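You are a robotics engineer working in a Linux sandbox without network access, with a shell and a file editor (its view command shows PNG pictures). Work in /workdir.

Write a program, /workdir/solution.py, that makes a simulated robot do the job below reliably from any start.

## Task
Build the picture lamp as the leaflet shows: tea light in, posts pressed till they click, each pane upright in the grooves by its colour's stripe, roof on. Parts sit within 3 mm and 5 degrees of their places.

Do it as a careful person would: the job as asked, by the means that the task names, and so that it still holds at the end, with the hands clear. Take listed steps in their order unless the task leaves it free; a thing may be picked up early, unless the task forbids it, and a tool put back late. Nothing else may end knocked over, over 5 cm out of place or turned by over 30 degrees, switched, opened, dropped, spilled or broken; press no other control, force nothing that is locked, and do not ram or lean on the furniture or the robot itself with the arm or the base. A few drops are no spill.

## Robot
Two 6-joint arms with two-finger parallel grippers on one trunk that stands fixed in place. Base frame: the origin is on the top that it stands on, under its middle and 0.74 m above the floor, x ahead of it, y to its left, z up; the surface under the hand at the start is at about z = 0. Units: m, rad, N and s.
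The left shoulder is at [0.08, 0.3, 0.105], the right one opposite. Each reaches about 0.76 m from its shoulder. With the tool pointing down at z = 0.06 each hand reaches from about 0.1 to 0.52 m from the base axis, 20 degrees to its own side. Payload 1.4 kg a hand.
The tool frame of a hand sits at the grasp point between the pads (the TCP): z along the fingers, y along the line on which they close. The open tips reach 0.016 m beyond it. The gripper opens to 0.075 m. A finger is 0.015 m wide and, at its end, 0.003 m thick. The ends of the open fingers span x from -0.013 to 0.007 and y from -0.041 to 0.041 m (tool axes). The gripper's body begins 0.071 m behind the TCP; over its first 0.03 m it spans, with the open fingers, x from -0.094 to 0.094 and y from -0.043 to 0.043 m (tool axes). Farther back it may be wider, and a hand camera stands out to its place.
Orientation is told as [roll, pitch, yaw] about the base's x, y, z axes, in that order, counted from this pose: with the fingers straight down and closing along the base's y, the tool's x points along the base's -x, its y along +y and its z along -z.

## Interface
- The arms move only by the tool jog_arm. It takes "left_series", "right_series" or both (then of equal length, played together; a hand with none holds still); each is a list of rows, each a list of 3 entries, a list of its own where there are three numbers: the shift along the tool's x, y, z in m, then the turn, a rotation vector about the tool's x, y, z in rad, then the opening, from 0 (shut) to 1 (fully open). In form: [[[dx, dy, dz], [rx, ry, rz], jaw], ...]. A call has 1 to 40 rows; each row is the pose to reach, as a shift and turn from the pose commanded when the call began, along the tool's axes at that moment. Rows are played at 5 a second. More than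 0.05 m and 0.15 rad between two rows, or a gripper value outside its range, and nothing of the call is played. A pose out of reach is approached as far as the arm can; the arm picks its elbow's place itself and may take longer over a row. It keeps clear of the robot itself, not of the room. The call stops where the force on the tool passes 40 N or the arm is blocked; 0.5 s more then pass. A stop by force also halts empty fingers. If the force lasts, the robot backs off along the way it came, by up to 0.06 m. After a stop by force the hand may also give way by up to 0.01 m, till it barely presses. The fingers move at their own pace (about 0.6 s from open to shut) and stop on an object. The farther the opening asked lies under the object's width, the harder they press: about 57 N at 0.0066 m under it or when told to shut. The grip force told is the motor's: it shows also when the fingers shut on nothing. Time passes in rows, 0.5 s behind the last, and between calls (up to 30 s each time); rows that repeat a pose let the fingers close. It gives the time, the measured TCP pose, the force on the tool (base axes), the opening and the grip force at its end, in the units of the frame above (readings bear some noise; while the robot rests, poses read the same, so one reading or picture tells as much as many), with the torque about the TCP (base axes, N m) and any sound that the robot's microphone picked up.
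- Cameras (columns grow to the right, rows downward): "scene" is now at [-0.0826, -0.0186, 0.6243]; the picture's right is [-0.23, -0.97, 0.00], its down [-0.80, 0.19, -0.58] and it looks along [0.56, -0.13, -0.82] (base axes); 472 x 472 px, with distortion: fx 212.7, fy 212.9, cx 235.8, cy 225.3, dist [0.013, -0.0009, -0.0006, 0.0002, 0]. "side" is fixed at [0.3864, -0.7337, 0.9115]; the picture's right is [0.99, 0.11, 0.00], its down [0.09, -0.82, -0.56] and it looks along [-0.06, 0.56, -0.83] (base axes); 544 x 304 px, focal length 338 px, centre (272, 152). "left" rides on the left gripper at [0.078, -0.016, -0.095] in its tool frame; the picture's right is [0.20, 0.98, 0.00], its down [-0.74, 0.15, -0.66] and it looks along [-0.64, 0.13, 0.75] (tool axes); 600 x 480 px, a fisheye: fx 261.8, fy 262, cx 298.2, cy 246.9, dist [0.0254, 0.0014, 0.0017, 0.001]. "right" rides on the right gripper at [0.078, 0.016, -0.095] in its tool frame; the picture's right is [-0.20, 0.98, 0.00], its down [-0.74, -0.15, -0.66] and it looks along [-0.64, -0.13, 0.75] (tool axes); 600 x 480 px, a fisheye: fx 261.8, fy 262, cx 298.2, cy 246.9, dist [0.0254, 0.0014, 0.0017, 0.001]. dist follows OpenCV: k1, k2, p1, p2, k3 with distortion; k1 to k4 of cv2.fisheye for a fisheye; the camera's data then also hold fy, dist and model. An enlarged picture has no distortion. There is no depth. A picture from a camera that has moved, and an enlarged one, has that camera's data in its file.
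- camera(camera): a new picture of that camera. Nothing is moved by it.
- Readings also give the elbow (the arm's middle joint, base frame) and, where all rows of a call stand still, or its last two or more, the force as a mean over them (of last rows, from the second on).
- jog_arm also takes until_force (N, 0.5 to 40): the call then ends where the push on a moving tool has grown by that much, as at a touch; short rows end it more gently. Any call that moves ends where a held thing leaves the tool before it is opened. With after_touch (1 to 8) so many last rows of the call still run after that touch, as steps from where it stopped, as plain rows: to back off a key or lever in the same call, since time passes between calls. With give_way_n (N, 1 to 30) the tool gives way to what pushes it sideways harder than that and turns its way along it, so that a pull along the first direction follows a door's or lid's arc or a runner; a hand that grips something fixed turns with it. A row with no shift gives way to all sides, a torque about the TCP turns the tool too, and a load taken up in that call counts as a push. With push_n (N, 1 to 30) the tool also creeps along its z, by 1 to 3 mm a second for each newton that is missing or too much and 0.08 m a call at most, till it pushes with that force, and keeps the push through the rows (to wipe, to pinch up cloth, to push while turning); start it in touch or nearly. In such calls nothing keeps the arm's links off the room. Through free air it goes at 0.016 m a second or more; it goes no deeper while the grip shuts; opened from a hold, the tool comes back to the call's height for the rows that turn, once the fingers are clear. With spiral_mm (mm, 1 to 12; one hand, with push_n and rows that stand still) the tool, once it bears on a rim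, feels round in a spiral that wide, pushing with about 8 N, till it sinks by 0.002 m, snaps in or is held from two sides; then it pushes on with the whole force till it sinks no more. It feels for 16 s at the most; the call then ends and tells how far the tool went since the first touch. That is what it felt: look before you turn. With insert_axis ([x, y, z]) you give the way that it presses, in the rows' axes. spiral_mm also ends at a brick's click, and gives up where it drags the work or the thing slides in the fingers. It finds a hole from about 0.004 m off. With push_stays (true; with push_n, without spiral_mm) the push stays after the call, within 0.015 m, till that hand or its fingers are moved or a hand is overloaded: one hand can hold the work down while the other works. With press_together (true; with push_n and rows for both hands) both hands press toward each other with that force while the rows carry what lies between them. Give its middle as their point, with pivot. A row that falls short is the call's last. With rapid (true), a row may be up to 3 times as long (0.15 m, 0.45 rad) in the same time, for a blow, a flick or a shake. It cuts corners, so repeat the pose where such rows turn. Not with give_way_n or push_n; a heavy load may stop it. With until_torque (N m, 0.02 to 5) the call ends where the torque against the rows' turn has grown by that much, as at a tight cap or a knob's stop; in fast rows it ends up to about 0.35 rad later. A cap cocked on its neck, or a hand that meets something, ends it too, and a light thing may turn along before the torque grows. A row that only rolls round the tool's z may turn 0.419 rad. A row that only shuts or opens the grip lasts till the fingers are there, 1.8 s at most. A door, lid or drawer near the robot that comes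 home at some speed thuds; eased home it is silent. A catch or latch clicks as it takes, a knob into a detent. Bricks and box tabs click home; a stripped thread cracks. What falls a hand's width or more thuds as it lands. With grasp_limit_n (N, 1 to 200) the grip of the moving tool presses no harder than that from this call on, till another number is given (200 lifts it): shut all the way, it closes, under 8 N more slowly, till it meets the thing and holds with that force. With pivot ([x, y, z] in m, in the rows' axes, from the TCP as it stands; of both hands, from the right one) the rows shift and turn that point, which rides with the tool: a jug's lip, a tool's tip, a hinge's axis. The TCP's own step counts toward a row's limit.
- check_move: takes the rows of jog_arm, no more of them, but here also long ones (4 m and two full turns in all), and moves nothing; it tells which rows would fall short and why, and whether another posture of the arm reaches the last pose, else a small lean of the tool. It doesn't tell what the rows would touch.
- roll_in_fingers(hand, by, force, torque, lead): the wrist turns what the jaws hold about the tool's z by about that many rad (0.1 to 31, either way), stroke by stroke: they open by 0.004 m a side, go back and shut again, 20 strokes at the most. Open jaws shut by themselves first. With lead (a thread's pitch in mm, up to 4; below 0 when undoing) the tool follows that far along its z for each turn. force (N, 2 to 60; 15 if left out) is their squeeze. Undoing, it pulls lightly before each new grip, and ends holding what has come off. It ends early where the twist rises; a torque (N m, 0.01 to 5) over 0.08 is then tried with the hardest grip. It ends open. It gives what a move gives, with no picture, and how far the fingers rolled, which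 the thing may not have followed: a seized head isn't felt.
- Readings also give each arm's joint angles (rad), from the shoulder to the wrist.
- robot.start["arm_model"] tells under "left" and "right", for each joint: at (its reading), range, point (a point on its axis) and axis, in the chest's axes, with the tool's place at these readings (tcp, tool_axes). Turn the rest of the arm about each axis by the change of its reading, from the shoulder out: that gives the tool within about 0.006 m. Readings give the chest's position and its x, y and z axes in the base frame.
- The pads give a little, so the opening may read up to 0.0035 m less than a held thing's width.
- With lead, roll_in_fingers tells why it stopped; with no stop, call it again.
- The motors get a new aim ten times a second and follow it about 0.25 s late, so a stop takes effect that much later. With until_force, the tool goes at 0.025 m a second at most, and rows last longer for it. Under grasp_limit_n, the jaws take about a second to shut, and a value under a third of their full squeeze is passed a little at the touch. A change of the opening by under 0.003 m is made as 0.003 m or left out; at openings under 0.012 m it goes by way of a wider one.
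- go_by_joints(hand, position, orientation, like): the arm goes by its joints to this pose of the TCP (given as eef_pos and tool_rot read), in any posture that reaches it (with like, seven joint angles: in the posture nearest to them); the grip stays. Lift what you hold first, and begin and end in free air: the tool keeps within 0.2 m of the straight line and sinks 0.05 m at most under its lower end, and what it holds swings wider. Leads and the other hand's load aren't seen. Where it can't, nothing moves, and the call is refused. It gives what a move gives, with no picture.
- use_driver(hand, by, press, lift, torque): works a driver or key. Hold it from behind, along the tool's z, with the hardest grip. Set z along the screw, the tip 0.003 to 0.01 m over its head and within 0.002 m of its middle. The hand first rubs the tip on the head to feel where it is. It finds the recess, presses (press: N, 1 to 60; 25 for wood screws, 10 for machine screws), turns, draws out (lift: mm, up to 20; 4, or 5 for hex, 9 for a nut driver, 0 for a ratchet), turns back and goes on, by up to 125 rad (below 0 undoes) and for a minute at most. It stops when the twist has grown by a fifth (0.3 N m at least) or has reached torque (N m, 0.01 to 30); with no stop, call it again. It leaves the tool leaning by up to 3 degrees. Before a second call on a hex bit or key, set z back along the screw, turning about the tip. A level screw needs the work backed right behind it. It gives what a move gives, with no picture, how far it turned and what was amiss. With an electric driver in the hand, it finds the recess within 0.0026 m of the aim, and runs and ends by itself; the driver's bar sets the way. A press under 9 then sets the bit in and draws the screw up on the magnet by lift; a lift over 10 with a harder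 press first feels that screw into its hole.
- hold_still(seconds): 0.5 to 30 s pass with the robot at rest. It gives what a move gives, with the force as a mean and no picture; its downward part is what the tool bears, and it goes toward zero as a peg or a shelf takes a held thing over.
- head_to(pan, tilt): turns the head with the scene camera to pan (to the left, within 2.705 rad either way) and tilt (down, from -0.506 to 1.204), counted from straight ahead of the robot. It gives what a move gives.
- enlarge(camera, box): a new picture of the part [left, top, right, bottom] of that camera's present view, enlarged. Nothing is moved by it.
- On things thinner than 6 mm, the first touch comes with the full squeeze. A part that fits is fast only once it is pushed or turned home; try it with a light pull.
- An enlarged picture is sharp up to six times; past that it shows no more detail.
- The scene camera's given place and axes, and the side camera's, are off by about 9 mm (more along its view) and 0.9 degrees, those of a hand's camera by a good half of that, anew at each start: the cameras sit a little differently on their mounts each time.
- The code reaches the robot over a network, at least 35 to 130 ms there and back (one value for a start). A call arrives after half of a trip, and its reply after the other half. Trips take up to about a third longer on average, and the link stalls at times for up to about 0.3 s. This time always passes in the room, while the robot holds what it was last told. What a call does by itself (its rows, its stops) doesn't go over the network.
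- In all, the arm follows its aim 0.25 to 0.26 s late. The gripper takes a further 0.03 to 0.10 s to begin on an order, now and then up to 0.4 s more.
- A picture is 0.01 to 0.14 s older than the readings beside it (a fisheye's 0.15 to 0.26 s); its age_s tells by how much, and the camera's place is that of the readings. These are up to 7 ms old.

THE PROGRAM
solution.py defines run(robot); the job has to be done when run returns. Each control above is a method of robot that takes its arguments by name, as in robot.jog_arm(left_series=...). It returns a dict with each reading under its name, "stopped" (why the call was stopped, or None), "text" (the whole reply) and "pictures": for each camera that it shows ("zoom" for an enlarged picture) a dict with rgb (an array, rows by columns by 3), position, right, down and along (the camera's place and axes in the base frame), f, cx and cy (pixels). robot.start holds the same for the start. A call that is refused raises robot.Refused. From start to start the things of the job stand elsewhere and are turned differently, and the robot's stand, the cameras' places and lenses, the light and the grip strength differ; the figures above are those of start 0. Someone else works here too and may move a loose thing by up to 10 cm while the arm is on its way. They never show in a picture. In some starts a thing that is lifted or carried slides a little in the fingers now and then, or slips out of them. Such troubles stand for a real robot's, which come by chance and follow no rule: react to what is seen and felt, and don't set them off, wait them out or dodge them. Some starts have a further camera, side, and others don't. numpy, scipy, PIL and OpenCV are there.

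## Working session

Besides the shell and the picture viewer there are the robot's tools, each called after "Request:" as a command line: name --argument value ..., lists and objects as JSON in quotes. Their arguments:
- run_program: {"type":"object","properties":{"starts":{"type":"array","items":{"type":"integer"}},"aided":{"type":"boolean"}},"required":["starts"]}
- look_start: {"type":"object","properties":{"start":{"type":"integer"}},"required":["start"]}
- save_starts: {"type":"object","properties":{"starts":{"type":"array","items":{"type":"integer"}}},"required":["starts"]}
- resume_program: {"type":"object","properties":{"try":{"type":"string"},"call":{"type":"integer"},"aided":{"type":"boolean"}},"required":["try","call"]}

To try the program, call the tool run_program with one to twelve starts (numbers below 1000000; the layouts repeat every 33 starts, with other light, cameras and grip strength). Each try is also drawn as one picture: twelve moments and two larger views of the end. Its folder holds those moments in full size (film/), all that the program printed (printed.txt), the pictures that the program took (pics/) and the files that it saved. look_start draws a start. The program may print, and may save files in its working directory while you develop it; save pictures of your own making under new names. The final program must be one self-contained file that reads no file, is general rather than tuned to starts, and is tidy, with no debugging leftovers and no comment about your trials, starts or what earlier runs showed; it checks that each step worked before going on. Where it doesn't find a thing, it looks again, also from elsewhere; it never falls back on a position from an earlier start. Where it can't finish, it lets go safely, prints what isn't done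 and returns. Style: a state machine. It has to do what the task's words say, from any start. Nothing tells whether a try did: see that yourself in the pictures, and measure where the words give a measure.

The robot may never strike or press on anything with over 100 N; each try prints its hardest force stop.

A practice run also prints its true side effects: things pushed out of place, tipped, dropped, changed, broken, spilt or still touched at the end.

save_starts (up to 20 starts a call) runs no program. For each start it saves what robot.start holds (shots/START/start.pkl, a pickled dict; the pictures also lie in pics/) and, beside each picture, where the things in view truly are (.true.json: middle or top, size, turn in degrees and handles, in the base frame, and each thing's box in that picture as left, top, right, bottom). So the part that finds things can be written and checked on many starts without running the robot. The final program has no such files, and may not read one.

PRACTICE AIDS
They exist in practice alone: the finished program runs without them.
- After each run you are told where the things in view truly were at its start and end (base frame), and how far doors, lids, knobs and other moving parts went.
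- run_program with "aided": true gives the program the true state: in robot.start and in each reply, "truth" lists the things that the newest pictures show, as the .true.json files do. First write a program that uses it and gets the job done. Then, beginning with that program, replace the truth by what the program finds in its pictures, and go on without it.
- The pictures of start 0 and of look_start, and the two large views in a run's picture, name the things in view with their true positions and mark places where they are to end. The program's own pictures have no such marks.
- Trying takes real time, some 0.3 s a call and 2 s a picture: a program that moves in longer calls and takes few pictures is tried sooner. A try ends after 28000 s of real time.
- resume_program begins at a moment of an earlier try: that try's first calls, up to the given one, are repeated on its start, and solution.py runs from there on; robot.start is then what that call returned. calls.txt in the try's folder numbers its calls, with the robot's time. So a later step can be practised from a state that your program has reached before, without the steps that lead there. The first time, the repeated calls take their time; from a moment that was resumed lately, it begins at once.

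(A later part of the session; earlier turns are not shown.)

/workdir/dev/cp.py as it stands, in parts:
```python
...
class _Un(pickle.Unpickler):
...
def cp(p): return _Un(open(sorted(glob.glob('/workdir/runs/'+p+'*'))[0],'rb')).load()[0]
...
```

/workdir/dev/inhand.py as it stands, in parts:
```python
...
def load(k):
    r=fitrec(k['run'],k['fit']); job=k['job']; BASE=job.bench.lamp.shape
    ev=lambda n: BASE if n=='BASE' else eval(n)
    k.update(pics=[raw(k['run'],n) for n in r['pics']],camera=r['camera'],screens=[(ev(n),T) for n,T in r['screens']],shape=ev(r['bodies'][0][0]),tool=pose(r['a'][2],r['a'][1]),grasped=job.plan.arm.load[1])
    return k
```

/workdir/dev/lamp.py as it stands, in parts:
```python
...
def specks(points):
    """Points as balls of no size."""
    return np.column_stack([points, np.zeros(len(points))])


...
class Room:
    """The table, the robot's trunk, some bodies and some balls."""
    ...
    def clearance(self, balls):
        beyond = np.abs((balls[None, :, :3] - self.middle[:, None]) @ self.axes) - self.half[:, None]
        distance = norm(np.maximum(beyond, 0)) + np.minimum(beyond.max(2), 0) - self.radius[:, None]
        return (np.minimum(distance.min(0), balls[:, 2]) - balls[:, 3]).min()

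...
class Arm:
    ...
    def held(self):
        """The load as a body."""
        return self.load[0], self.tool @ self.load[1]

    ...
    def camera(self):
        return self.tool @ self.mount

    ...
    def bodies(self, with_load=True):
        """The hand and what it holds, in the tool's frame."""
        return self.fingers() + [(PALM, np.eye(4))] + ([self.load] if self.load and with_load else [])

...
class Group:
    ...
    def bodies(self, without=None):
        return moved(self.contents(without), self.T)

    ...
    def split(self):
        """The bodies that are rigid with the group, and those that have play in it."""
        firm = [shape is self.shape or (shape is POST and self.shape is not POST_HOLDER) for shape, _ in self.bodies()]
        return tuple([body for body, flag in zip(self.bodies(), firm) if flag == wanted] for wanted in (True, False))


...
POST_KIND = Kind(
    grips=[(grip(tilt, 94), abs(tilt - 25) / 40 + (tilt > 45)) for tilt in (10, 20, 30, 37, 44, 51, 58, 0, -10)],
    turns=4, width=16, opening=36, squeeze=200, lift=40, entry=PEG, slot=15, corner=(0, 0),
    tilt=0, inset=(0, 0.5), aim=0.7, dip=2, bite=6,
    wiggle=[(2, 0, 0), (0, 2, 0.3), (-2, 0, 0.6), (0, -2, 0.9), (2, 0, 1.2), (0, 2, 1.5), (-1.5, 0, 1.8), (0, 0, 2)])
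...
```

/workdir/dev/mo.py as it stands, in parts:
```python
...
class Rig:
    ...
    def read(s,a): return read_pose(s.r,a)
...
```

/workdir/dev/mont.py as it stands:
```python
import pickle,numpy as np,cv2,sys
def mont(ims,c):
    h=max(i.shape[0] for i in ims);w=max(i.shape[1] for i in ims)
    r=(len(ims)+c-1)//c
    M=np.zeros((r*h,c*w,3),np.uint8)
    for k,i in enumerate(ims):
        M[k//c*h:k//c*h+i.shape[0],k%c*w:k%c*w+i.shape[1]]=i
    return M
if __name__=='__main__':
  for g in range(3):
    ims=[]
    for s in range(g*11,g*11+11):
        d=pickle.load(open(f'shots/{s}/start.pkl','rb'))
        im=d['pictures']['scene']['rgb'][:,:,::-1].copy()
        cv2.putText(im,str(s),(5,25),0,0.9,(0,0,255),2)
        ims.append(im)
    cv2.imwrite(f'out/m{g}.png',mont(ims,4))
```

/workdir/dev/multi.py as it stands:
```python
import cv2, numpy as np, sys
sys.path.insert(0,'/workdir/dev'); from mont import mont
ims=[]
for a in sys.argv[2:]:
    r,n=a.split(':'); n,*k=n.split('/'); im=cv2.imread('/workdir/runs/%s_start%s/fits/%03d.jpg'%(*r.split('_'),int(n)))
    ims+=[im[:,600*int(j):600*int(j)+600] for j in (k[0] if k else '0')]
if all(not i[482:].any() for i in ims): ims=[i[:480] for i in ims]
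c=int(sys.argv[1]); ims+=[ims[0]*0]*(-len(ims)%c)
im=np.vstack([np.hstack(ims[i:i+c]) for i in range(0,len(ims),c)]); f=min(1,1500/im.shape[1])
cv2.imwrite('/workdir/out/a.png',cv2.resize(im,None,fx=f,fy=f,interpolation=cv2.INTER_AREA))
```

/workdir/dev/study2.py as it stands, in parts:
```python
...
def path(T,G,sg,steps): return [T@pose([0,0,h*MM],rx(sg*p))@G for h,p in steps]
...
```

```bash
cd /workdir && awk '{c=substr($2,2)+0} c>=265 && c<=316' runs/052_start286/trace.txt | grep '   fit\|   kf' | cut -c1-170 | head -50
```

```text
  284 c268    fit 137 sup 0.84/686 [  0.1   0.7  -0.9 | -0.9 -0.0  0.0] sd [0.1 0.1 0.1] match 0.84
  284 c268    fit 138 sup 0.92/628 [  0.1  -0.0  -0.0 |  0.0  0.0 -0.0] sd [0.  0.1 0.1] match 0.90
  284 c268    kf left base chi 2.6 off [ 0.2  0.1 -0.1  2.6  0.1 -2.3] slop [  0.1  -0.2   0.7 |  0.6 -0.1  0.0] at [474.  -23.1] 2.2
  284 c269    fit 139 sup 0.78/436 [ -0.0   0.0  -0.0 |  0.0 -0.0  0.0] sd [0.1 0.6 0.1] match 0.78
  288 c272    fit 140 sup 0.50/624 [  1.0  -1.3  -0.3 | -0.2 -0.9 -0.2] sd [0.  0.1 0.1] match 0.50
  288 c272    fit 141 sup 0.84/578 [ -1.0   1.9   0.7 | -0.2 -0.0  1.5] sd [0.  0.1 0.1] match 0.83
  288 c272    fit 142 sup 0.88/610 [  0.0  -0.0  -0.0 |  0.0 -0.0 -0.0] sd [0.  0.1 0.1] match 0.85
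  288 c272    kf left base chi 5.1 off [ 0.1  0.1 -0.1  2.6  0.  -2.3] slop [ -0.8  -1.4  -0.2 |  0.6 -0.1 -0.2] at [474.1 -22.8] 2.3
  288 c273    fit 143 sup 0.74/292 [ -0.0   0.0  -0.0 |  0.0  0.0  0.0] sd [0.1 0.5 0.1] match 0.75
  292 c276    fit 144 sup 0.86/547 [  0.5   0.1   0.2 |  0.0 -0.1  0.1] sd [0.  0.1 0.1] match 0.84
  292 c276    kf left base chi 1.6 off [ 0.1  0.1 -0.1  2.5  0.  -2.3] slop [ -1.2  -1.4  -0.2 |  0.5 -0.0 -0.2] at [474.1 -22.8] 2.3
  292 c277    fit 145 sup 0.77/211 [  0.0  -0.0  -0.0 |  0.0 -0.0 -0.0] sd [0.1 0.9 0.1] match 0.79
  294 c280    fit 146 sup 0.83/510 [ -0.3  -0.0   0.0 | -0.1  0.1  0.1] sd [0.  0.1 0.1] match 0.81
  294 c280    kf left base chi 0.5 off [ 0.1  0.1 -0.1  2.5  0.  -2.3] slop [ -0.9  -1.3  -0.4 |  0.6 -0.1 -0.2] at [474.1 -22.7] 2.3
  294 c281    fit 147 sup 0.69/166 [  0.0  -0.0   0.0 | -0.0 -0.0 -0.0] sd [0.1 1.  0.1] match 0.72
  297 c284    fit 148 sup 0.87/524 [  0.0  -0.1  -0.0 | -0.0 -0.0  0.0] sd [0.  0.1 0.1] match 0.86
  297 c284    kf left base chi 0.1 off [ 0.1  0.1 -0.1  2.5  0.  -2.3] slop [ -0.9  -1.2  -0.3 |  0.6 -0.0 -0.2] at [474.1 -22.8] 2.3
  297 c285    fit 149 sup 0.67/163 [ -0.0  -0.0   0.0 |  0.0 -0.0  0.0] sd [0.1 1.  0. ] match 0.70
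  299 c288    fit 150 sup 0.87/511 [ -0.1   0.2  -1.1 |  0.0  0.1  0.0] sd [0.  0.1 0.1] match 0.85
  299 c288    kf left base chi 7.6 off [ 0.1  0.1 -0.1  2.5  0.  -2.3] slop [ -0.9  -1.2   0.5 |  0.6 -0.1 -0.2] at [474.1 -22.8] 2.3
  299 c289    fit 151 sup 0.70/189 [ -0.0  -0.0   0.0 |  0.0 -0.0  0.0] sd [0.1 0.9 0. ] match 0.71
  301 c292    fit 152 sup 0.88/572 [ -0.1  -0.4   0.3 |  0.0 -0.0 -0.1] sd [0.  0.1 0. ] match 0.84
  301 c292    kf left base chi 2.1 off [ 0.1  0.1 -0.   2.5  0.  -2.3] slop [ -0.7  -0.9   0.2 |  0.5 -0.1 -0.2] at [474.1 -22.9] 2.3
  301 c293    fit 153 sup 0.80/253 [ -0.0  -0.0   0.0 |  0.0  0.0  0.0] sd [0.1 0.8 0.1] match 0.83
  304 c296    fit 154 sup 0.86/579 [ -0.9  -1.1   0.4 |  0.0 -0.1 -0.2] sd [0.  0.1 0.1] match 0.85
  304 c296    kf left base chi 16.3 off [ 0.1  0.1 -0.   2.5  0.  -2.3] slop [  0.0  -0.2  -0.0 |  0.5 -0.0 -0.1] at [474.1 -23. ] 2.3
  304 c297    fit 155 sup 0.72/172 [ -0.0  -0.0   0.0 |  0.0 -0.0  0.0] sd [0.1 0.9 0.1] match 0.75
  308 c302    fit 156 sup 0.86/535 [ -0.6  -0.8  -0.9 |  0.0  0.0 -0.2] sd [0.  0.1 0. ] match 0.84
  308 c302    kf left base chi 15.2 off [ 0.1  0.  -0.1  2.5  0.  -2.3] slop [  0.4   0.3   0.7 |  0.5 -0.1 -0.0] at [474.1 -23.1] 2.2
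  308 c303    fit 157 sup 0.67/150 [ -0.0  -0.0   0.0 |  0.0 -0.0  0.0] sd [0.1 1.  0.1] match 0.70
  312 c307    fit 158 sup 0.85/577 [ -0.5  -0.5  -0.8 |  0.1  0.1 -0.1] sd [0.  0.1 0. ] match 0.83
  312 c307    kf left base chi 5.4 off [ 0.2  0.  -0.1  2.5  0.1 -2.3] slop [  0.7   0.7   1.3 |  0.5 -0.1  0.0] at [474.1 -23.2] 2.2
  312 c308    fit 159 sup 0.70/165 [ -0.0  -0.0   0.0 |  0.0 -0.0  0.0] sd [0.1 0.9 0.1] match 0.73
  316 c313    fit 160 sup 0.82/487 [ -0.1   0.2  -0.6 |  0.2  0.1 -0.0] sd [0.  0.1 0.1] match 0.82
  316 c313    kf left base chi 6.1 off [ 0.2  0.  -0.1  2.5  0.1 -2.2] slop [  0.7   0.6   1.8 |  0.4 -0.1  0.0] at [474.  -23.2] 2.2
  316 c314    fit 161 sup 0.76/141 [ -0.0  -0.0  -0.0 |  0.0  0.0  0.0] sd [0.1 0.9 0. ] match 0.80
```

```bash
cd /workdir && python3 dev/multi.py 3 052_286:139/012 052_286:143/012 052_286:145/012
```

```text
(no output)
```

View /workdir/out/a.png

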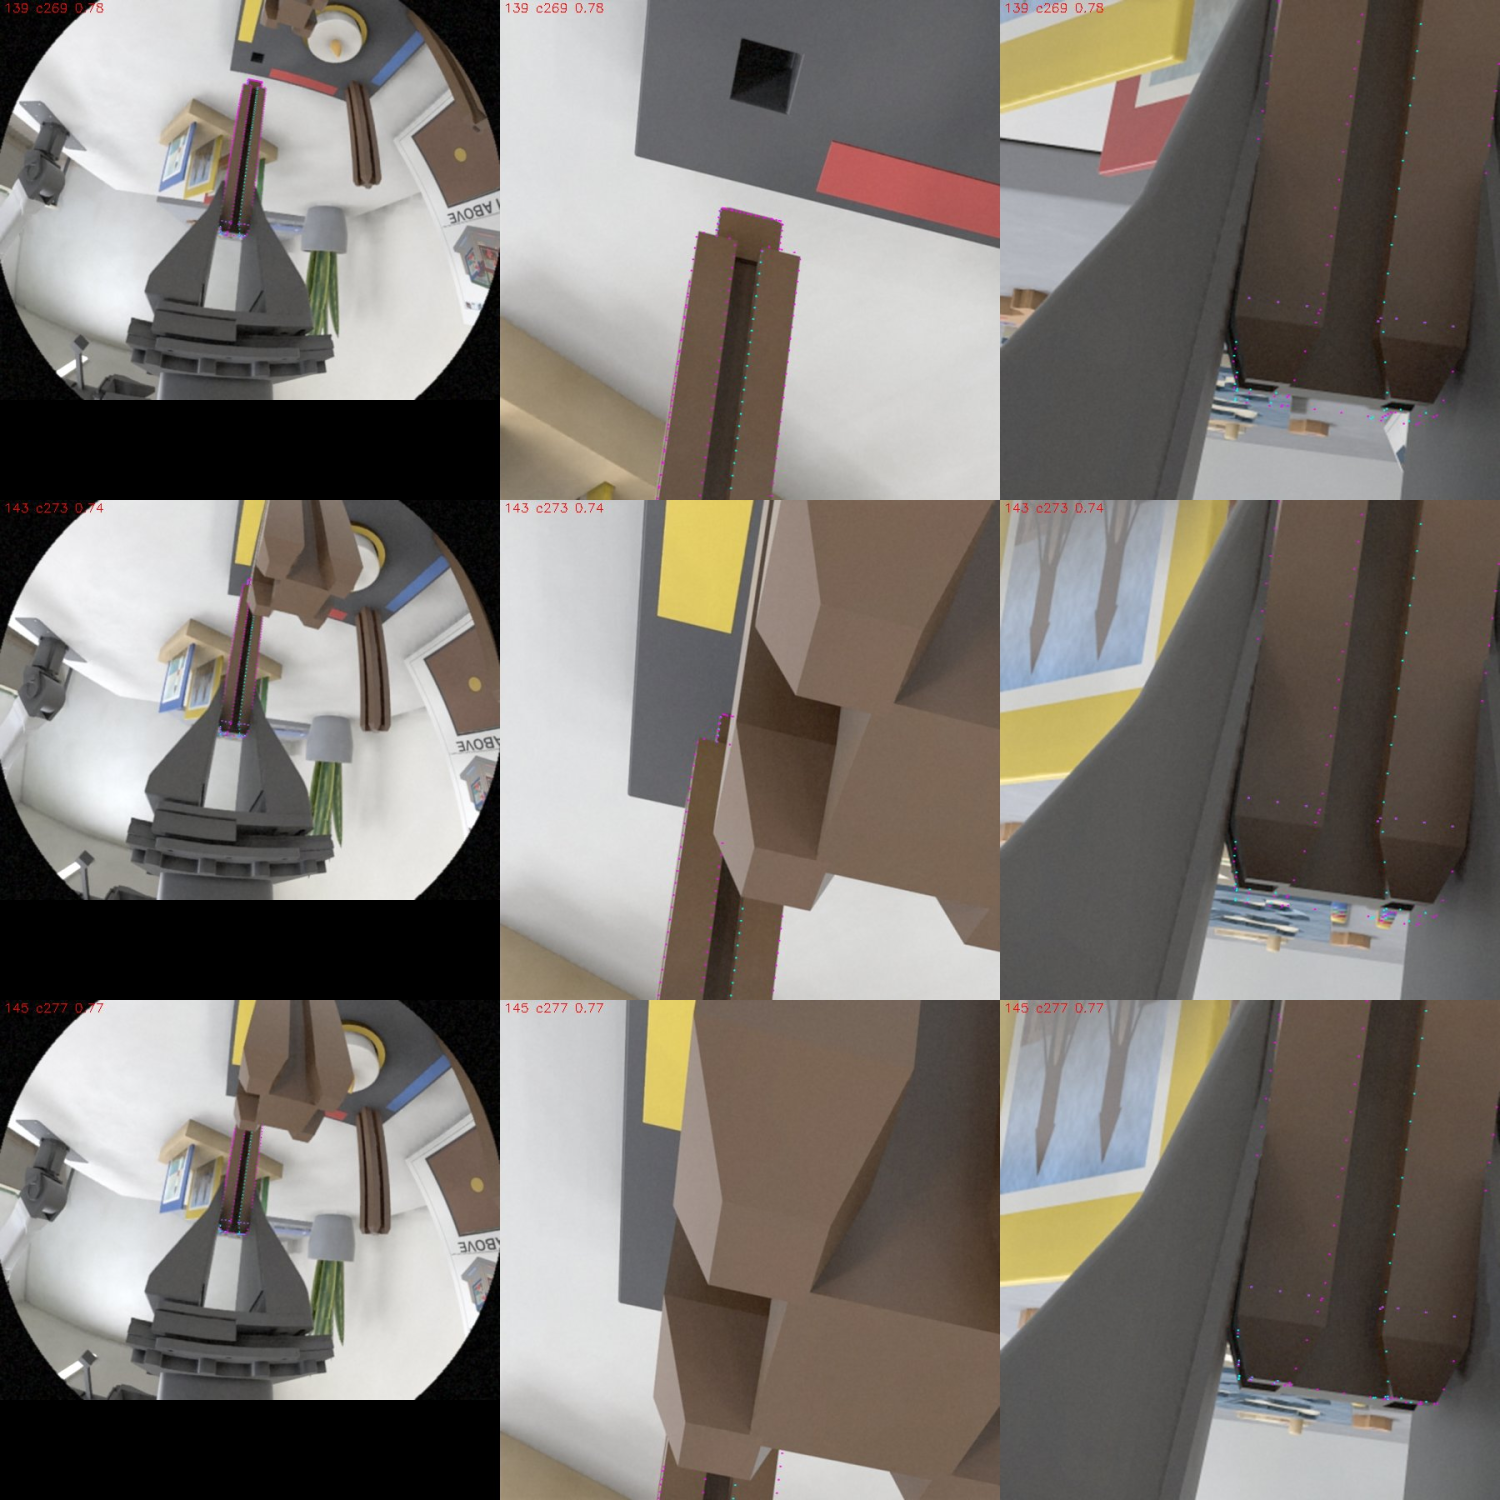

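```bash
cd /workdir && cat src/f_room.py | sed -n 1,116p && sed -n 58,70p src/d_vision.py
```

```text
# ---------------------------------------------------------------- keeping clear
# The moving arm is a set of balls, rows of x, y, z and radius. All else is a set of rounded boxes.

TRUNK = [(pose([0, 0, 0.05]), np.array([0.02, 0.02, 0.03]), 0.035),
         (pose([-0.1, 0, 0.33], ry(-0.3)), np.array([0.0, 0.0, 0.33]), 0.05),
         *((pose(SHOULDER[side] * [1, 1, 0.5]), np.array([0.005, 0.005, 0.05]), 0.045) for side in SIDES)]
ELBOW_ROOM = 0.415


@functools.cache
def hand_balls(side, opening):
    """The hand in the tool frame, with the jaws so many mm open."""
    rows = []
    for z in (15, 9, 2, -6, -16, -28, -42):
        x0, x1, inner, outer = (np.interp(z, FINGER[:, 0], column) for column in FINGER.T[1:])
        radius = (outer - inner) / 2
        for x in np.linspace(x0 + radius, x1 - radius, max(2, int((x1 - x0) / (radius + 5)))):
            rows += [(x, sign * (opening / 2 + inner + radius), z, radius) for sign in (-1, 1)]
    rows += [(x, y, -76, 18) for x in (-76, -54, -32, -10) for y in (-32, 0, 32)]
    rows += [(-44, 0, z, 36) for z in (-100, -130)]
    aside = -18 if side == "left" else 18
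    return np.array(rows + [(88, aside, -107, 21), (55, aside / 2, -115, 12), (25, 0, -120, 14)]) * MM


def specks(points):
    """Points as balls of no size."""
    return np.column_stack([points, np.zeros(len(points))])


def load_balls(shape, T):
    """Points along the edges of a part's boxes."""
    rows = [apply(T @ middle, corners(-half, half) * shrink) for middle, half in shape.blocks
            for shrink in (1, [0, 1, 1], [1, 0, 1], [1, 1, 0])]
    return specks(np.unique(np.vstack(rows).round(5), axis=0))


def arm_balls(side, tool, hand):
    """The hand's balls at a tool pose, then three along the upper arm, then forearm and wrist."""
    shoulder, elbow, wrist, _ = NOMINAL[side].links(NOMINAL[side].joints(tool))
    upper = shoulder + np.outer([0.55, 0.8, 1], elbow - shoulder)
    fore = elbow + np.outer([0.25, 0.5, 0.75, 1], wrist[:3, 3] - elbow)
    points = np.vstack([apply(tool, hand[:, :3]), upper, fore, apply(wrist, [[0, 0, WRIST], [-0.045, 0, WRIST]])])
    return np.column_stack([points, np.append(hand[:, 3], [0.04, 0.04, 0.055, 0.04, 0.04, 0.04, 0.045, 0.04, 0.04])])


class Room:
    """The table, the robot's trunk, some bodies and some balls."""

    def __init__(self, bodies, balls=()):
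        boxes = [(T @ middle, half, 0.0) for shape, T in bodies for middle, half in shape.blocks]
        boxes += TRUNK + [(pose(ball[:3]), np.zeros(3), ball[3]) for ball in balls]
        self.middle, self.axes = (np.array([T[:3, part] for T, _, _ in boxes]) for part in (3, slice(3)))
        self.half, self.radius = (np.array([box[k] for box in boxes]) for k in (1, 2))

    def clearance(self, balls):
        beyond = np.abs((balls[None, :, :3] - self.middle[:, None]) @ self.axes) - self.half[:, None]
        distance = norm(np.maximum(beyond, 0)) + np.minimum(beyond.max(2), 0) - self.radius[:, None]
        return (np.minimum(distance.min(0), balls[:, 2]) - balls[:, 3]).min()

    def spare(self, side, tool, hand):
        """The room to spare round an arm, also between its hand and its own upper arm.

        What stands beside the robot is hidden by its arms, so an elbow that leans back may not go far outward.
        """
        balls = arm_balls(side, tool, hand)
        middle, elbow = balls[[len(hand), len(hand) + 2], :3]
        axis = unit(elbow - middle)
        points = balls[:len(hand), :3] - (elbow - axis * UPPER_ARM)
        along = np.clip(points @ axis, 0, UPPER_ARM)
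        girth = np.interp(along, [0.01, 0.04, 0.06], [0.048, 0.041, 0.034])
        apart = norm(points - np.outer(along, axis)) - hand[:, 3] - girth
        leans_back = (elbow - SHOULDER[side])[:2] @ (tool[:3, 3] - SHOULDER[side])[:2] < 0
        return min(apart.min(), self.clearance(balls), ELBOW_ROOM - abs(elbow[1]) * leans_back)


def find_way(chain, start, goal, room, hand, margin):
    """Joint angles that lead from start to goal with room to spare, or None.

    Close to either end, no more room is asked for than there is at that end.
    """
    def spare(q):
        return room.spare(chain.side, chain.forward(q), hand)

    def free(q):
        return spare(q) > min(margin, *(there + 0.04 * norm(q - end) for end, there in ends))

    def joined(a, b):
        return all(free(a + (b - a) * t) for t in np.linspace(0, 1, int(norm(b - a) / 0.04) + 2)[:0:-1])

    def climb(tree, index):
        return [] if index is None else climb(tree, tree[index][1]) + [tree[index][0]]

    ends = [(q, spare(q) - 0.002) for q in (start, goal)]
    if joined(start, goal):
        return [start, goal]
    rng, trees, way = np.random.default_rng(0), [[(start, None)], [(goal, None)]], None
    for attempt in range(1500):
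        grown, other = trees[attempt % 2], trees[1 - attempt % 2]
        aim = start + (goal - start) * rng.random() + rng.normal(size=6) * (0.25 + attempt / 500)
        aim = np.clip(aim, JOINT_LOW + 0.1, JOINT_HIGH - 0.1)
        parent = int(np.argmin([norm(q - aim) for q, _ in grown]))
        q = grown[parent][0] + unit(aim - grown[parent][0]) * min(0.4, norm(aim - grown[parent][0]))
        if joined(grown[parent][0], q):
            grown.append((q, parent))
            meet = int(np.argmin([norm(node - q) for node, _ in other]))
            if joined(q, other[meet][0]):
                way = (climb(grown, len(grown) - 1) + climb(other, meet)[::-1])[::-1 if attempt % 2 else 1]
                break
    if way is None:
        return None
    for _ in range(12):
        way[1:] = [q for a, b in itertools.pairwise(way) for q in ([(a + b) / 2, b] if norm(b - a) > 0.5 else [b])]
        first, last = sorted(rng.choice(len(way), 2, replace=False))
        if joined(way[first], way[last]):
            way = way[:first + 1] + way[last:]
    return way
def moved(bodies, motion):
    return [(shape, motion @ T) for shape, T in bodies]


def hidden(points, eye, bodies, material=None):
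    points = points + unit(eye - points) * 0.6 * MM
    result = np.zeros(len(points), bool)
    for shape, T in bodies:
        back = inv(T)
        result[~result] = shape.hides(apply(back, points[~result]), apply(back, eye), material)
    return result
```

```bash
cd /workdir && cat > dev/sight.py <<'E'
exec(open('/workdir/dev/cp.py').read())
rows=[]
for d in sorted(glob.glob('/workdir/runs/0*')):
    r=d.split('/')[-1]
    if r[:3] not in sys.argv[1:]: continue
    cps=sorted(glob.glob(d+'/cp/*'),key=os.path.getmtime)
    for k,f in enumerate(cps):
        if f.endswith('_enter.pkl'):
            j=_Un(open(f,'rb')).load()[0]; p=j.plan
            if p.step.kind is not POST_KIND or j.tries: continue
            foot=p.arm.held[1][:3,3]; ray=p.arm.camera[:3,3]-foot
            c=Room(j.bench.bodies()).clearance(specks(foot+np.linspace(.2,1,30)[:,None]*ray))
            rows.append((c*1000,r,p.step.name,'withdraw' in cps[k+1]))
rows.sort()
for x in rows[:25]: print('%.1f'%x[0],*x[1:])
print(len(rows),sum(x[3] for x in rows))
E
python3 dev/sight.py 038 047 052
```

```text
-2.7 038_start253 post 3 False
-2.2 052_start286 post 3 True
8.6 052_start286 post 3 False
10.0 052_start286 post 3 True
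14.8 052_start282 post 3 False
16.0 052_start286 post 3 True
24.6 038_start253 post 1 True
24.7 052_start286 post 1 False
24.8 047_start268 post 2 False
25.3 038_start239 post 1 False
26.5 052_start281 post 1 False
26.7 047_start272 post 3 False
26.9 047_start273 post 1 False
27.0 052_start286 post 4 False
27.1 052_start282 post 2 False
27.3 052_start285 post 4 False
27.4 038_start239 post 3 False
27.9 047_start270 post 1 False
28.0 052_start279 post 1 False
28.2 052_start282 post 4 True
28.3 052_start286 post 2 False
28.4 038_start245 post 2 False
28.4 047_start273 post 4 False
28.5 038_start252 post 2 False
28.6 038_start236 post 3 False
139 10
```

```bash
cd /workdir && awk '{c=substr($2,2)+0} c>=316' runs/052_start286/trace.txt | grep -v '   fit\|   kf\|find pic' | awk '/watch/{w=$0; next} /== (enter|withdraw)/{print substr(w,1,200)" >"$4; next} /SLIP|line_up/{next} {print}' | sed 's/rot \[[^]]*\]//; s/lag \[[^]]*\]//; s/  */ /g' | cut -c1-135 | head -120
```

```text
 333 c342 watch [-0.1 2.1 14.7] F [ 1.2 -0.3 2. ] inhand [ 6.5 0.3 -2.8 | -1.1 3.8 -1.2] open 15.1 >enter
 338 c349 watch [-1.5 0.1 9.7] F [2.4 4. 6.6] inhand [ 6.5 0.2 -2.8 | -1.0 3.8 -1.2] open 15.1 >withdraw
 343 c357 watch [-1.5 0.5 16.2] F [-0.5 -0.5 0.9] inhand [ 6.6 -0.2 -2.9 | -0.7 3.8 -1.3] open 15.1 >enter
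 345 c361 watch [-2.1 0.2 9.8] F [4.8 5. 6.2] inhand [ 6.6 0.3 -2.9 | -1.0 3.8 -1.1] open 15.1 >withdraw
 355 c377 watch [ 0.8 0.6 12.1] F [2.7 4.1 1.3] inhand [ 6.7 0.5 -3.0 | -1.1 3.8 -1.0] open 15.1 >enter
 358 c382 watch [ 0.7 -0.1 9.8] F [3.5 4.1 6.6] inhand [ 6.7 0.2 -3.0 | -1.0 3.8 -1.1] open 15.1 >withdraw
 365 c394 watch [-0.2 -0.7 10.8] F [4.5 5.7 2.3] inhand [ 6.8 0.5 -3.3 | -0.8 3.8 -0.7] open 15.1 >enter
 370 c401 watch [-0.1 -0.7 9.7] F [2.2 3.8 7. ] inhand [ 6.8 0.6 -3.2 | -0.7 3.8 -0.7] open 15.1 >withdraw
 375 c409 watch [-0.1 1.3 14.6] F [-4.4 -6.8 -2. ] inhand [ 7.0 0.8 -3.3 | -1.0 3.8 -0.6] open 15.1 >enter
 387 c426 watch [1.8 1.5 9.3] F [-5.5 -5. 8.2] inhand [ 7.0 0.9 -3.4 | -0.8 3.9 -0.4] open 15.1 >withdraw
 395 c438 watch [-2.5 -0.5 12.4] F [-4.5 -5.1 -2.8] inhand [ 2.8 0.9 0.1 | -1.5 0.3 -1.1] open 15.1 >enter
 397 c442 watch [-3.3 -1. 9.7] F [2.8 4.7 7.6] inhand [ 2.9 0.8 0.1 | -1.5 0.3 -1.2] open 15.1 >withdraw
 415 c470 watch [ 0.1 0.7 10.4] F [3.3 5. 1.5] inhand [ 7.8 -0.2 -4.4 | -1.6 4.1 -2.3] open 15.1 >enter
 417 c474 watch [1.3 0.8 9.9] F [2.3 5.7 6.4] inhand [ 7.8 -0.3 -4.4 | -1.7 4.2 -2.6] open 15.1 >withdraw
 420 c475 !! SETBACK Setback('the post 3 does not go in')
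 420 c475 == recover
 429 c480 == survey
 435 c488 == rethink
 435 c488 == put_back
 435 c488 == carry
 448 c500 watch [ 0.1 0.1 17.8] F [-1.5 -2.4 1.9] inhand [ 4.9 0.9 -1.9 | -2.5 1.8 -2.6] open 15.1 >enter
 450 c504 watch [ 0.6 0.3 14.9] F [-1. -1.9 8.4] inhand [ 4.9 0.9 -1.9 | -2.8 1.8 -2.9] open 15.1 >withdraw
 455 c512 watch [-0.2 -0.6 18.7] F [ 0.6 -0.8 1.4] inhand [ 4.9 1.0 -2.0 | -3.1 1.8 -3.3] open 15.1 >enter
 466 c527 == lower
 470 c531 watch [5.1 0.6 7.3] F [-2.9 0.1 15.3] inhand [ 5.0 2.5 -2.1 | -4.5 1.8 -3.7] open 15.4 >withdraw
 478 c544 watch [-1.7 -0.1 15.5] F [ 1.8 0.3 -2.6] inhand [ 11.3 2.2 -3.2 | -4.9 5.1 -4.4] open 15.4 >enter
 488 c558 watch [ 3.1 -1.2 14.7] F [-1.9 0.7 12.7] inhand [ 8.8 2.2 -6.1 | -5.3 5.1 -4.9] open 15.1 >withdraw
 496 c570 watch [ 0.7 0.1 17.7] F [ 0.3 -1.1 1.2] inhand [ 9.0 2.1 -6.6 | -4.8 5.2 -4.3] open 15.1 >enter
 506 c584 watch [ 3.6 1.5 13.7] F [-1. -0.1 12.6] inhand [ 11.4 2.7 -9.0 | -5.1 7.3 -3.9] open 15.1 >withdraw
 523 c612 watch [ 1.5 0.2 18.2] F [-0.2 -0.8 -0.3] inhand [ 12.0 2.4 -10.0 | -5.0 7.3 -4.0] open 15.1 >enter
 526 c617 watch [ 1.7 0.5 14.9] F [1.1 1.2 6.5] inhand [ 12.0 2.4 -10.0 | -5.1 7.3 -4.0] open 15.1 >withdraw
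 542 c645 watch [-0.8 -0.3 12.6] F [-0.4 2.3 -1.9] inhand [ 17.5 1.8 -10.1 | -4.4 9.7 -3.6] open 15.1 >enter
 551 c659 watch [ 6.2 0. 14.2] F [-1.2 1.4 11. ] inhand [ 14.8 2.3 -12.7 | -4.7 9.7 -3.5] open 15.1 >withdraw
 568 c687 watch [-5.5 0.5 16.2] F [ 2.8 1.3 -1.6] inhand [ 17.0 2.3 -11.3 | -4.7 9.5 -3.4] open 15.1 >enter
 578 c701 == lower
 581 c705 watch [ 0.5 1.7 10.3] F [ 0.8 -1.4 14.3] inhand [ 21.6 2.3 -17.0 | -4.8 13.9 -3.2] open 15.1 >withdraw
 599 c734 watch [ 1.7 0.3 15.9] F [ 0.2 -0.4 9.9] inhand [ 26.0 3.0 -18.6 | -5.3 13.6 -2.9] open 15.1 >enter
 601 c738 watch [-2.9 0.4 16.2] F [ 0.9 -0.1 10.4] inhand [ 29.0 2.6 -23.1 | -5.2 16.8 -2.9] open 15.1 >withdraw
 604 c739 !! SETBACK Setback('the post 3 does not go in')
 604 c739 == recover
 614 c745 == survey
 620 c753 == rethink
 620 c753 == put_back
 620 c753 == carry
 646 c785 watch [ 5.2 -0.8 19.4] F [ 3.6 -4.4 2.8] inhand [ 26.4 3.2 -27.2 | -5.6 18.4 -2.5] open 15.1 >enter
 648 c789 watch [ 6.2 -0.8 19.2] F [ 0.8 -0.2 12.7] inhand [ 26.4 3.3 -27.2 | -5.7 18.4 -2.6] open 15.1 >withdraw
 668 c816 !! SETBACK Setback('the post holder is not where it was')
 668 c816 == recover
 671 c818 jog left 7 {} F [2.5, -0.9, -0.9] open 0.0151 {'left hand out of reach, approached as far as the arm can': 'row 1 (row 1: joi
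 678 c822 == survey
 685 c830 == rethink
 685 c830 == put_back
 685 c830 == carry
 706 c846 watch [-0.2 -0.5 8.6] F [-1.9 4.2 -0.9] inhand [ 42.4 6.2 -48.5 | -6.6 35.9 -1.0] open 15.1 >enter
 721 c860 == lower
 726 c864 == press_home
 738 c873 jog left 3 {} F [-0.4, 2.2, 8.3] open 0.0151 {'stopped': 'stopped in row 3 (left hand): the force on the tool passed i', 'sto
 741 c874 jog left 8 {} F [0.5, -0.7, -3.0] open 0.0151 {'stops so far': '1, the hardest at 42 N'}
 745 c878 jog left 4 {} F [0.4, 1.1, -1.0] open 0.0151 {'stops so far': '1, the hardest at 42 N'}
 741 c877 watch [-10. 11. -22.4] F [ 0.5 -0.7 -3. ] inhand [ 41.4 6.1 -48.9 | -7.0 35.9 -1.4] open 15.1 >withdraw
 746 c879 jog left 4 {} F [-1.3, 3.1, -1.2] open 0.0151 {'stops so far': '1, the hardest at 42 N'}
 748 c880 jog left 7 {} F [0.2, -0.2, -1.8] open 0.0151 {'stops so far': '1, the hardest at 42 N'}
 750 c881 jog left 6 {} F [-1.0, 2.4, -2.8] open 0.0151 {'stops so far': '1, the hardest at 42 N'}
 756 c885 jog left 14 {} F [2.6, -4.2, -0.7] open 0.0151 {'stops so far': '1, the hardest at 42 N'}
 760 c889 jog left 5 {} F [-0.9, 2.6, -1.8] open 0.0151 {'stops so far': '1, the hardest at 42 N'}
 764 c893 jog left 4 {} F [3.1, -3.6, -1.4] open 0.0151 {'stops so far': '1, the hardest at 42 N'}
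 768 c897 jog left 3 {} F [0.1, -1.7, -2.0] open 0.0151 {'stops so far': '1, the hardest at 42 N'}
 772 c901 jog left 3 {} F [-0.3, 0.1, -2.0] open 0.0151 {'stops so far': '1, the hardest at 42 N'}
 776 c905 jog left 3 {} F [0.7, -0.6, -3.0] open 0.0151 {'stops so far': '1, the hardest at 42 N'}
 776 c908 watch [-0.5 -0.4 11.5] F [ 0.7 -0.6 -3. ] inhand [ 41.4 6.1 -48.9 | -7.0 35.9 -1.4] open 15.1 >enter
 780 c909 jog left 2 {} F [0.2, -1.0, 0.8] open 0.0151 {'stops so far': '1, the hardest at 42 N'}
 781 c910 jog left 2 {} F [-0.6, 0.7, 0.8] open 0.0151 {'stops so far': '1, the hardest at 42 N'}
 782 c911 jog left 2 {} F [0.9, -1.8, 1.2] open 0.0151 {'stops so far': '1, the hardest at 42 N'}
 787 c915 jog left 8 {} F [1.1, -2.8, 0.1] open 0.0151 {'stops so far': '1, the hardest at 42 N'}
 788 c916 jog left 2 {} F [1.3, -2.4, 0.9] open 0.0151 {'stops so far': '1, the hardest at 42 N'}
 789 c917 jog left 2 {} F [0.0, -2.3, 1.0] open 0.0151 {'stops so far': '1, the hardest at 42 N'}
 793 c921 jog left 6 {} F [-0.8, -0.2, 1.8] open 0.0151 {'stops so far': '1, the hardest at 42 N'}
 794 c922 jog left 2 {} F [0.3, 1.2, 1.6] open 0.0151 {'stops so far': '1, the hardest at 42 N'}
 795 c923 jog left 2 {} F [-0.2, -0.1, 2.5] open 0.0151 {'stops so far': '1, the hardest at 42 N'}
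 795 c926 == lower
 800 c927 jog left 7 {} F [0.9, -1.3, 1.3] open 0.0151 {'stops so far': '1, the hardest at 42 N'}
 800 c930 == press_home
 803 c931 jog left 3 {} F [-0.3, 0.2, 0.8] open 0.0151 {'stops so far': '1, the hardest at 42 N'}
 804 c932 jog left 3 {} F [0.2, 0.0, 2.7] open 0.0151 {'stops so far': '1, the hardest at 42 N'}
 805 c933 jog left 3 {} F [-2.7, 5.6, 0.2] open 0.0151 {'stops so far': '1, the hardest at 42 N'}
 806 c934 jog left 3 {} F [-2.1, 2.9, 5.1] open 0.0151 {'stops so far': '1, the hardest at 42 N'}
 808 c935 jog left 3 {} F [1.2, -0.9, 21.6] open 0.0151 {'stops so far': '1, the hardest at 42 N'}
 809 c936 jog left 3 {} F [1.2, -1.6, 27.0] open 0.0151 {'stops so far': '1, the hardest at 42 N'}
 810 c937 jog left 3 {} F [3.7, -1.3, 34.7] open 0.0151 {'stops so far': '1, the hardest at 42 N'}
 811 c938 jog left 3 {} F [6.3, 0.0, 36.9] open 0.0151 {'stops so far': '1, the hardest at 42 N'}
 812 c939 jog left 3 {} F [-0.3, 2.6, 11.4] open 0.0151 {'stopped': 'stopped in row 2 (left hand): the force on the tool passed i', 'st
 814 c940 jog left 9 {} F [1.5, -1.5, -2.6] open 0.0151 {'stops so far': '2, the hardest at 42 N'}
 819 c944 jog left 4 {} F [-0.5, 2.6, 0.8] open 0.0151 {'stops so far': '2, the hardest at 42 N'}
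 814 c943 watch [-10.9 12.9 -22.8] F [ 1.4 -1.6 -2.6] inhand [ 41.4 6.1 -48.9 | -7.0 35.9 -1.4] open 15.1 >withdraw
 820 c945 jog left 4 {} F [0.3, 0.8, -2.7] open 0.0151 {'stops so far': '2, the hardest at 42 N'}
 822 c946 jog left 7 {} F [0.1, 0.4, -2.8] open 0.0151 {'stops so far': '2, the hardest at 42 N'}
 824 c947 jog left 6 {} F [0.5, 1.0, -2.0] open 0.0151 {'stops so far': '2, the hardest at 42 N'}
 830 c951 jog left 13 {} F [1.1, -0.5, -0.5] open 0.0151 {'stops so far': '2, the hardest at 42 N'}
 835 c955 jog left 5 {} F [1.0, 0.2, -2.4] open 0.0151 {'stops so far': '2, the hardest at 42 N'}
 839 c959 jog left 4 {} F [2.5, -4.3, -0.3] open 0.0151 {'stops so far': '2, the hardest at 42 N'}
 839 c962 watch [-1.6 -0.3 10.4] F [ 2.3 -4.4 -0.3] inhand [ 41.4 6.1 -48.9 | -7.0 35.9 -1.4] open 15.1 >enter
 843 c963 jog left 2 {} F [1.0, -2.2, 1.0] open 0.0151 {'stops so far': '2, the hardest at 42 N'}
 844 c964 jog left 2 {} F [-0.9, 2.2, 0.4] open 0.0151 {'stops so far': '2, the hardest at 42 N'}
 849 c968 jog left 8 {} F [-0.8, 0.2, 0.9] open 0.0151 {'stops so far': '2, the hardest at 42 N'}
 850 c969 jog left 2 {} F [0.3, -0.3, 0.2] open 0.0151 {'stops so far': '2, the hardest at 42 N'}
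 851 c970 jog left 2 {} F [-1.3, 1.5, 1.2] open 0.0151 {'stops so far': '2, the hardest at 42 N'}
 855 c974 jog left 6 {} F [-1.1, -0.6, 2.5] open 0.0151 {'stops so far': '2, the hardest at 42 N'}
 856 c975 jog left 2 {} F [-0.8, -1.0, 1.8] open 0.0151 {'stops so far': '2, the hardest at 42 N'}
 856 c978 == lower
 861 c979 jog left 7 {} F [-1.6, 0.2, 2.2] open 0.0151 {'stops so far': '2, the hardest at 42 N'}
 861 c982 == press_home
 865 c983 jog left 3 {} F [-0.4, -0.2, 2.2] open 0.0151 {'stops so far': '2, the hardest at 42 N'}
 866 c984 jog left 3 {} F [-0.7, 0.0, 1.5] open 0.0151 {'stops so far': '2, the hardest at 42 N'}
 867 c985 jog left 3 {} F [-2.3, 3.7, -0.5] open 0.0151 {'stops so far': '2, the hardest at 42 N'}
 868 c986 jog left 3 {} F [0.4, -1.6, 6.8] open 0.0151 {'stops so far': '2, the hardest at 42 N'}
 869 c987 jog left 3 {} F [-2.5, 1.3, 25.7] open 0.0151 {'stops so far': '2, the hardest at 42 N'}
 870 c988 jog left 3 {} F [2.7, -0.8, 25.4] open 0.0151 {'stops so far': '2, the hardest at 42 N'}
 872 c989 jog left 3 {} F [5.8, -0.8, 33.9] open 0.0151 {'stops so far': '2, the hardest at 42 N'}
 873 c990 jog left 3 {} F [-0.9, 3.6, 12.8] open 0.0151 {'stopped': 'stopped in row 3 (left hand): the force on the tool passed i', 'st
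 875 c991 jog left 9 {} F [1.7, -0.6, -2.0] open 0.0151 {'stops so far': '3, the hardest at 45 N'}
```

```bash
cd /workdir && for c in 269 500 544 645 738 846; do grep "c$c    fit" runs/052_start286/trace.txt | tail -1 | cut -c1-130; done; L=$(for c in 500 645 846; do grep "c$c    fit" runs/052_start286/trace.txt | tail -1 | awk '{print "052_286:"$4"/012"}'; done); python3 dev/multi.py 3 $L; sed -n '/^class Sighting/,/^class Pattern/p' src/d_vision.py
```

```text
  284 c269    fit 139 sup 0.78/436 [ -0.0   0.0  -0.0 |  0.0 -0.0  0.0] sd [0.1 0.6 0.1] match 0.78
  448 c500    fit 242 sup 0.76/329 [  0.0  -0.0  -0.0 | -0.0 -0.0  0.0] sd [0.4 0.7 0.1] match 0.78
  478 c544    fit 262 sup 0.84/339 [  0.0  -0.0  -0.0 | -0.0 -0.0  0.0] sd [0.3 0.6 0.1] match 0.81
  542 c645    fit 310 sup 0.83/199 [  0.0  -0.0  -0.0 | -0.0 -0.0  0.0] sd [0.7 1.  0.2] match 0.80
  601 c738    fit 366 sup 0.67/228 [ -0.0   0.0  -0.0 | -0.0 -0.0 -0.0] sd [0.8 1.1 0.2] match 0.72
  706 c846    fit 415 sup 0.45/347 [ -0.0   0.0   0.0 | -0.0 -0.0 -0.0] sd [0.5 0.2 0.2] match 0.49
class Sighting:
    """Where some edge points are found in a picture, sought within reach metres across their edges."""

    def __init__(self, picture, to_camera, edges, reach):
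        uv, along, across = (picture.pixels(apply(to_camera, edges.points + step * 0.1 * MM))
                             for step in (0, edges.along, edges.across))
        self.picture, self.inside = picture, picture.contains(uv, 4)
        self.scale = np.median(norm(across - uv)[self.inside]) / (0.1 * MM) if self.inside.any() else 1.0
        self.reach = np.clip(np.ceil(reach * self.scale), 2, 32)
        along = unit(along - uv)
        self.normal = np.stack([along[:, 1], -along[:, 0]], 1)
        self.normal *= np.sign((self.normal * (across - uv)).sum(1))[:, None]
        steps = np.arange(-self.reach - 2.5, self.reach + 2.6, 0.5)
        line = (uv[:, None] + self.normal[:, None] * steps[:, None]).astype(np.float32)
        profile = sum(cv2.remap(picture.rgb, line + np.float32(along[:, None] * aside), None, cv2.INTER_LINEAR,
                                borderMode=cv2.BORDER_REPLICATE) for aside in (-1.5, 0, 1.5)) / 3
        like = COLOUR_TABLE[colour_index(profile), edges.material[:, None]]
        contrast = norm(profile[:, 7:-3] - profile[:, 3:-7])
        strength = contrast / (0.25 + profile[:, 5:-5].mean(2))
        inner, outer, steps = like[:, :-10], like[:, 10:], steps[5:-5]
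        fitting = np.where(edges.outline[:, None], (inner + 0.03) * (1.25 - outer), np.maximum(inner, outer) + 0.03)
        peak = np.zeros_like(contrast, bool)
        peak[:, 1:-1] = (contrast[:, 1:-1] >= contrast[:, :-2]) & (contrast[:, 1:-1] > contrast[:, 2:])
        nearness = np.exp(-0.7 * (steps / self.reach) ** 2)
        score = peak * (strength > 0.04) * np.minimum(strength, 0.5) * fitting * nearness
        row, best = np.arange(len(uv)), np.clip(score.argmax(1), 1, len(steps) - 2)
        a, b, c = (contrast[row, best + k] for k in (-1, 0, 1))
        offset = steps[best] + np.clip(0.25 * (a - c) / np.minimum(a - 2 * b + c, -1e-9), -0.25, 0.25)
        self.uv, self.found = uv + self.normal * offset[:, None], self.inside & (score[row, best] > 0.005)
        self.blur = max(0.45, 0.1 * MM * self.scale)

    def misses(self, points):
        """How many pixels the points, given in the camera's axes, lie off the edges that were found."""
        return ((self.picture.pixels(points) - self.uv) * self.normal).sum(1) * self.inside


COARSE, FINE = (10, 6, 4, 2.5, 1.5, 1), (4, 2.5, 1.5, 1, 0.6, 0.4)


class Fit:
    """Fits bodies that move as one to pictures taken from one place.

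    spread: how far the bodies may be expected to be off, as shifts along and turns about the given axes;
    reaches: how many mm from the model each round seeks the edges.
    Results: motion (takes the bodies to where they are seen), centre and information (of a twist about
    that centre), support (the share of the outline that was found), match (the same, of all edges) and
    count (of the outline's points).
    """

    def __init__(self, pictures, camera, bodies, spread, screens=(), reaches=FINE, axes=np.eye(3), centre=None):
        self.motion, self.information = np.eye(4), np.zeros((6, 6))
        self.support, self.match, self.count = 0.0, 0.0, 0
        if centre is None:
            centre = np.mean([apply(T, shape.box).mean(0) for shape, T in bodies], 0)
        prior = np.kron(np.eye(2), axes).T / np.asarray(spread, float)[:, None]
        x, back = np.zeros(6), inv(camera)
        self.centre = centre
        for reach in reaches:
            start = twist(x, centre)
            edges = Edges([(shape, start @ T) for shape, T in bodies], camera[:3, 3], screens)
            if len(edges.points) < 8:
                return
            sightings = [Sighting(picture, back, edges, reach * MM) for picture in pictures]
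            points = apply(inv(start), edges.points)

            def misses(x):
                seen = apply(back @ twist(x, centre), points)
                return np.concatenate([sighting.misses(seen) for sighting in sightings])

            found = np.concatenate([sighting.found for sighting in sightings])
            span, blur = np.repeat([(sighting.reach, sighting.blur) for sighting in sightings], len(points), 0).T
            J = np.stack([misses(x + step) - misses(x) for step in np.eye(6) * 1e-5], 1) / 1e-5
            for share in np.geomspace(1 / 2, 1 / 6, 5):
                miss, scale = misses(x), np.maximum(span * share, blur)
                weight = found / (1 + (miss / scale) ** 2) ** 2 / (2 * scale) ** 2
                self.information = J.T @ (J * weight[:, None])
                x = x - np.linalg.solve(self.information + prior.T @ prior,
                                        J.T @ (weight * miss) + prior.T @ prior @ x)
        self.motion, self.centre = twist(x, centre), centre + x[:3]
        inside = np.concatenate([sighting.inside for sighting in sightings])
        outline = inside & np.tile(edges.outline, len(pictures))
        hits = found & (np.abs(misses(x)) < 2.5 * blur)
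        self.count = int(outline.sum())
        self.support, self.match = hits[outline].sum() / max(self.count, 1), hits.sum() / max(inside.sum(), 1)


class Pattern:
```

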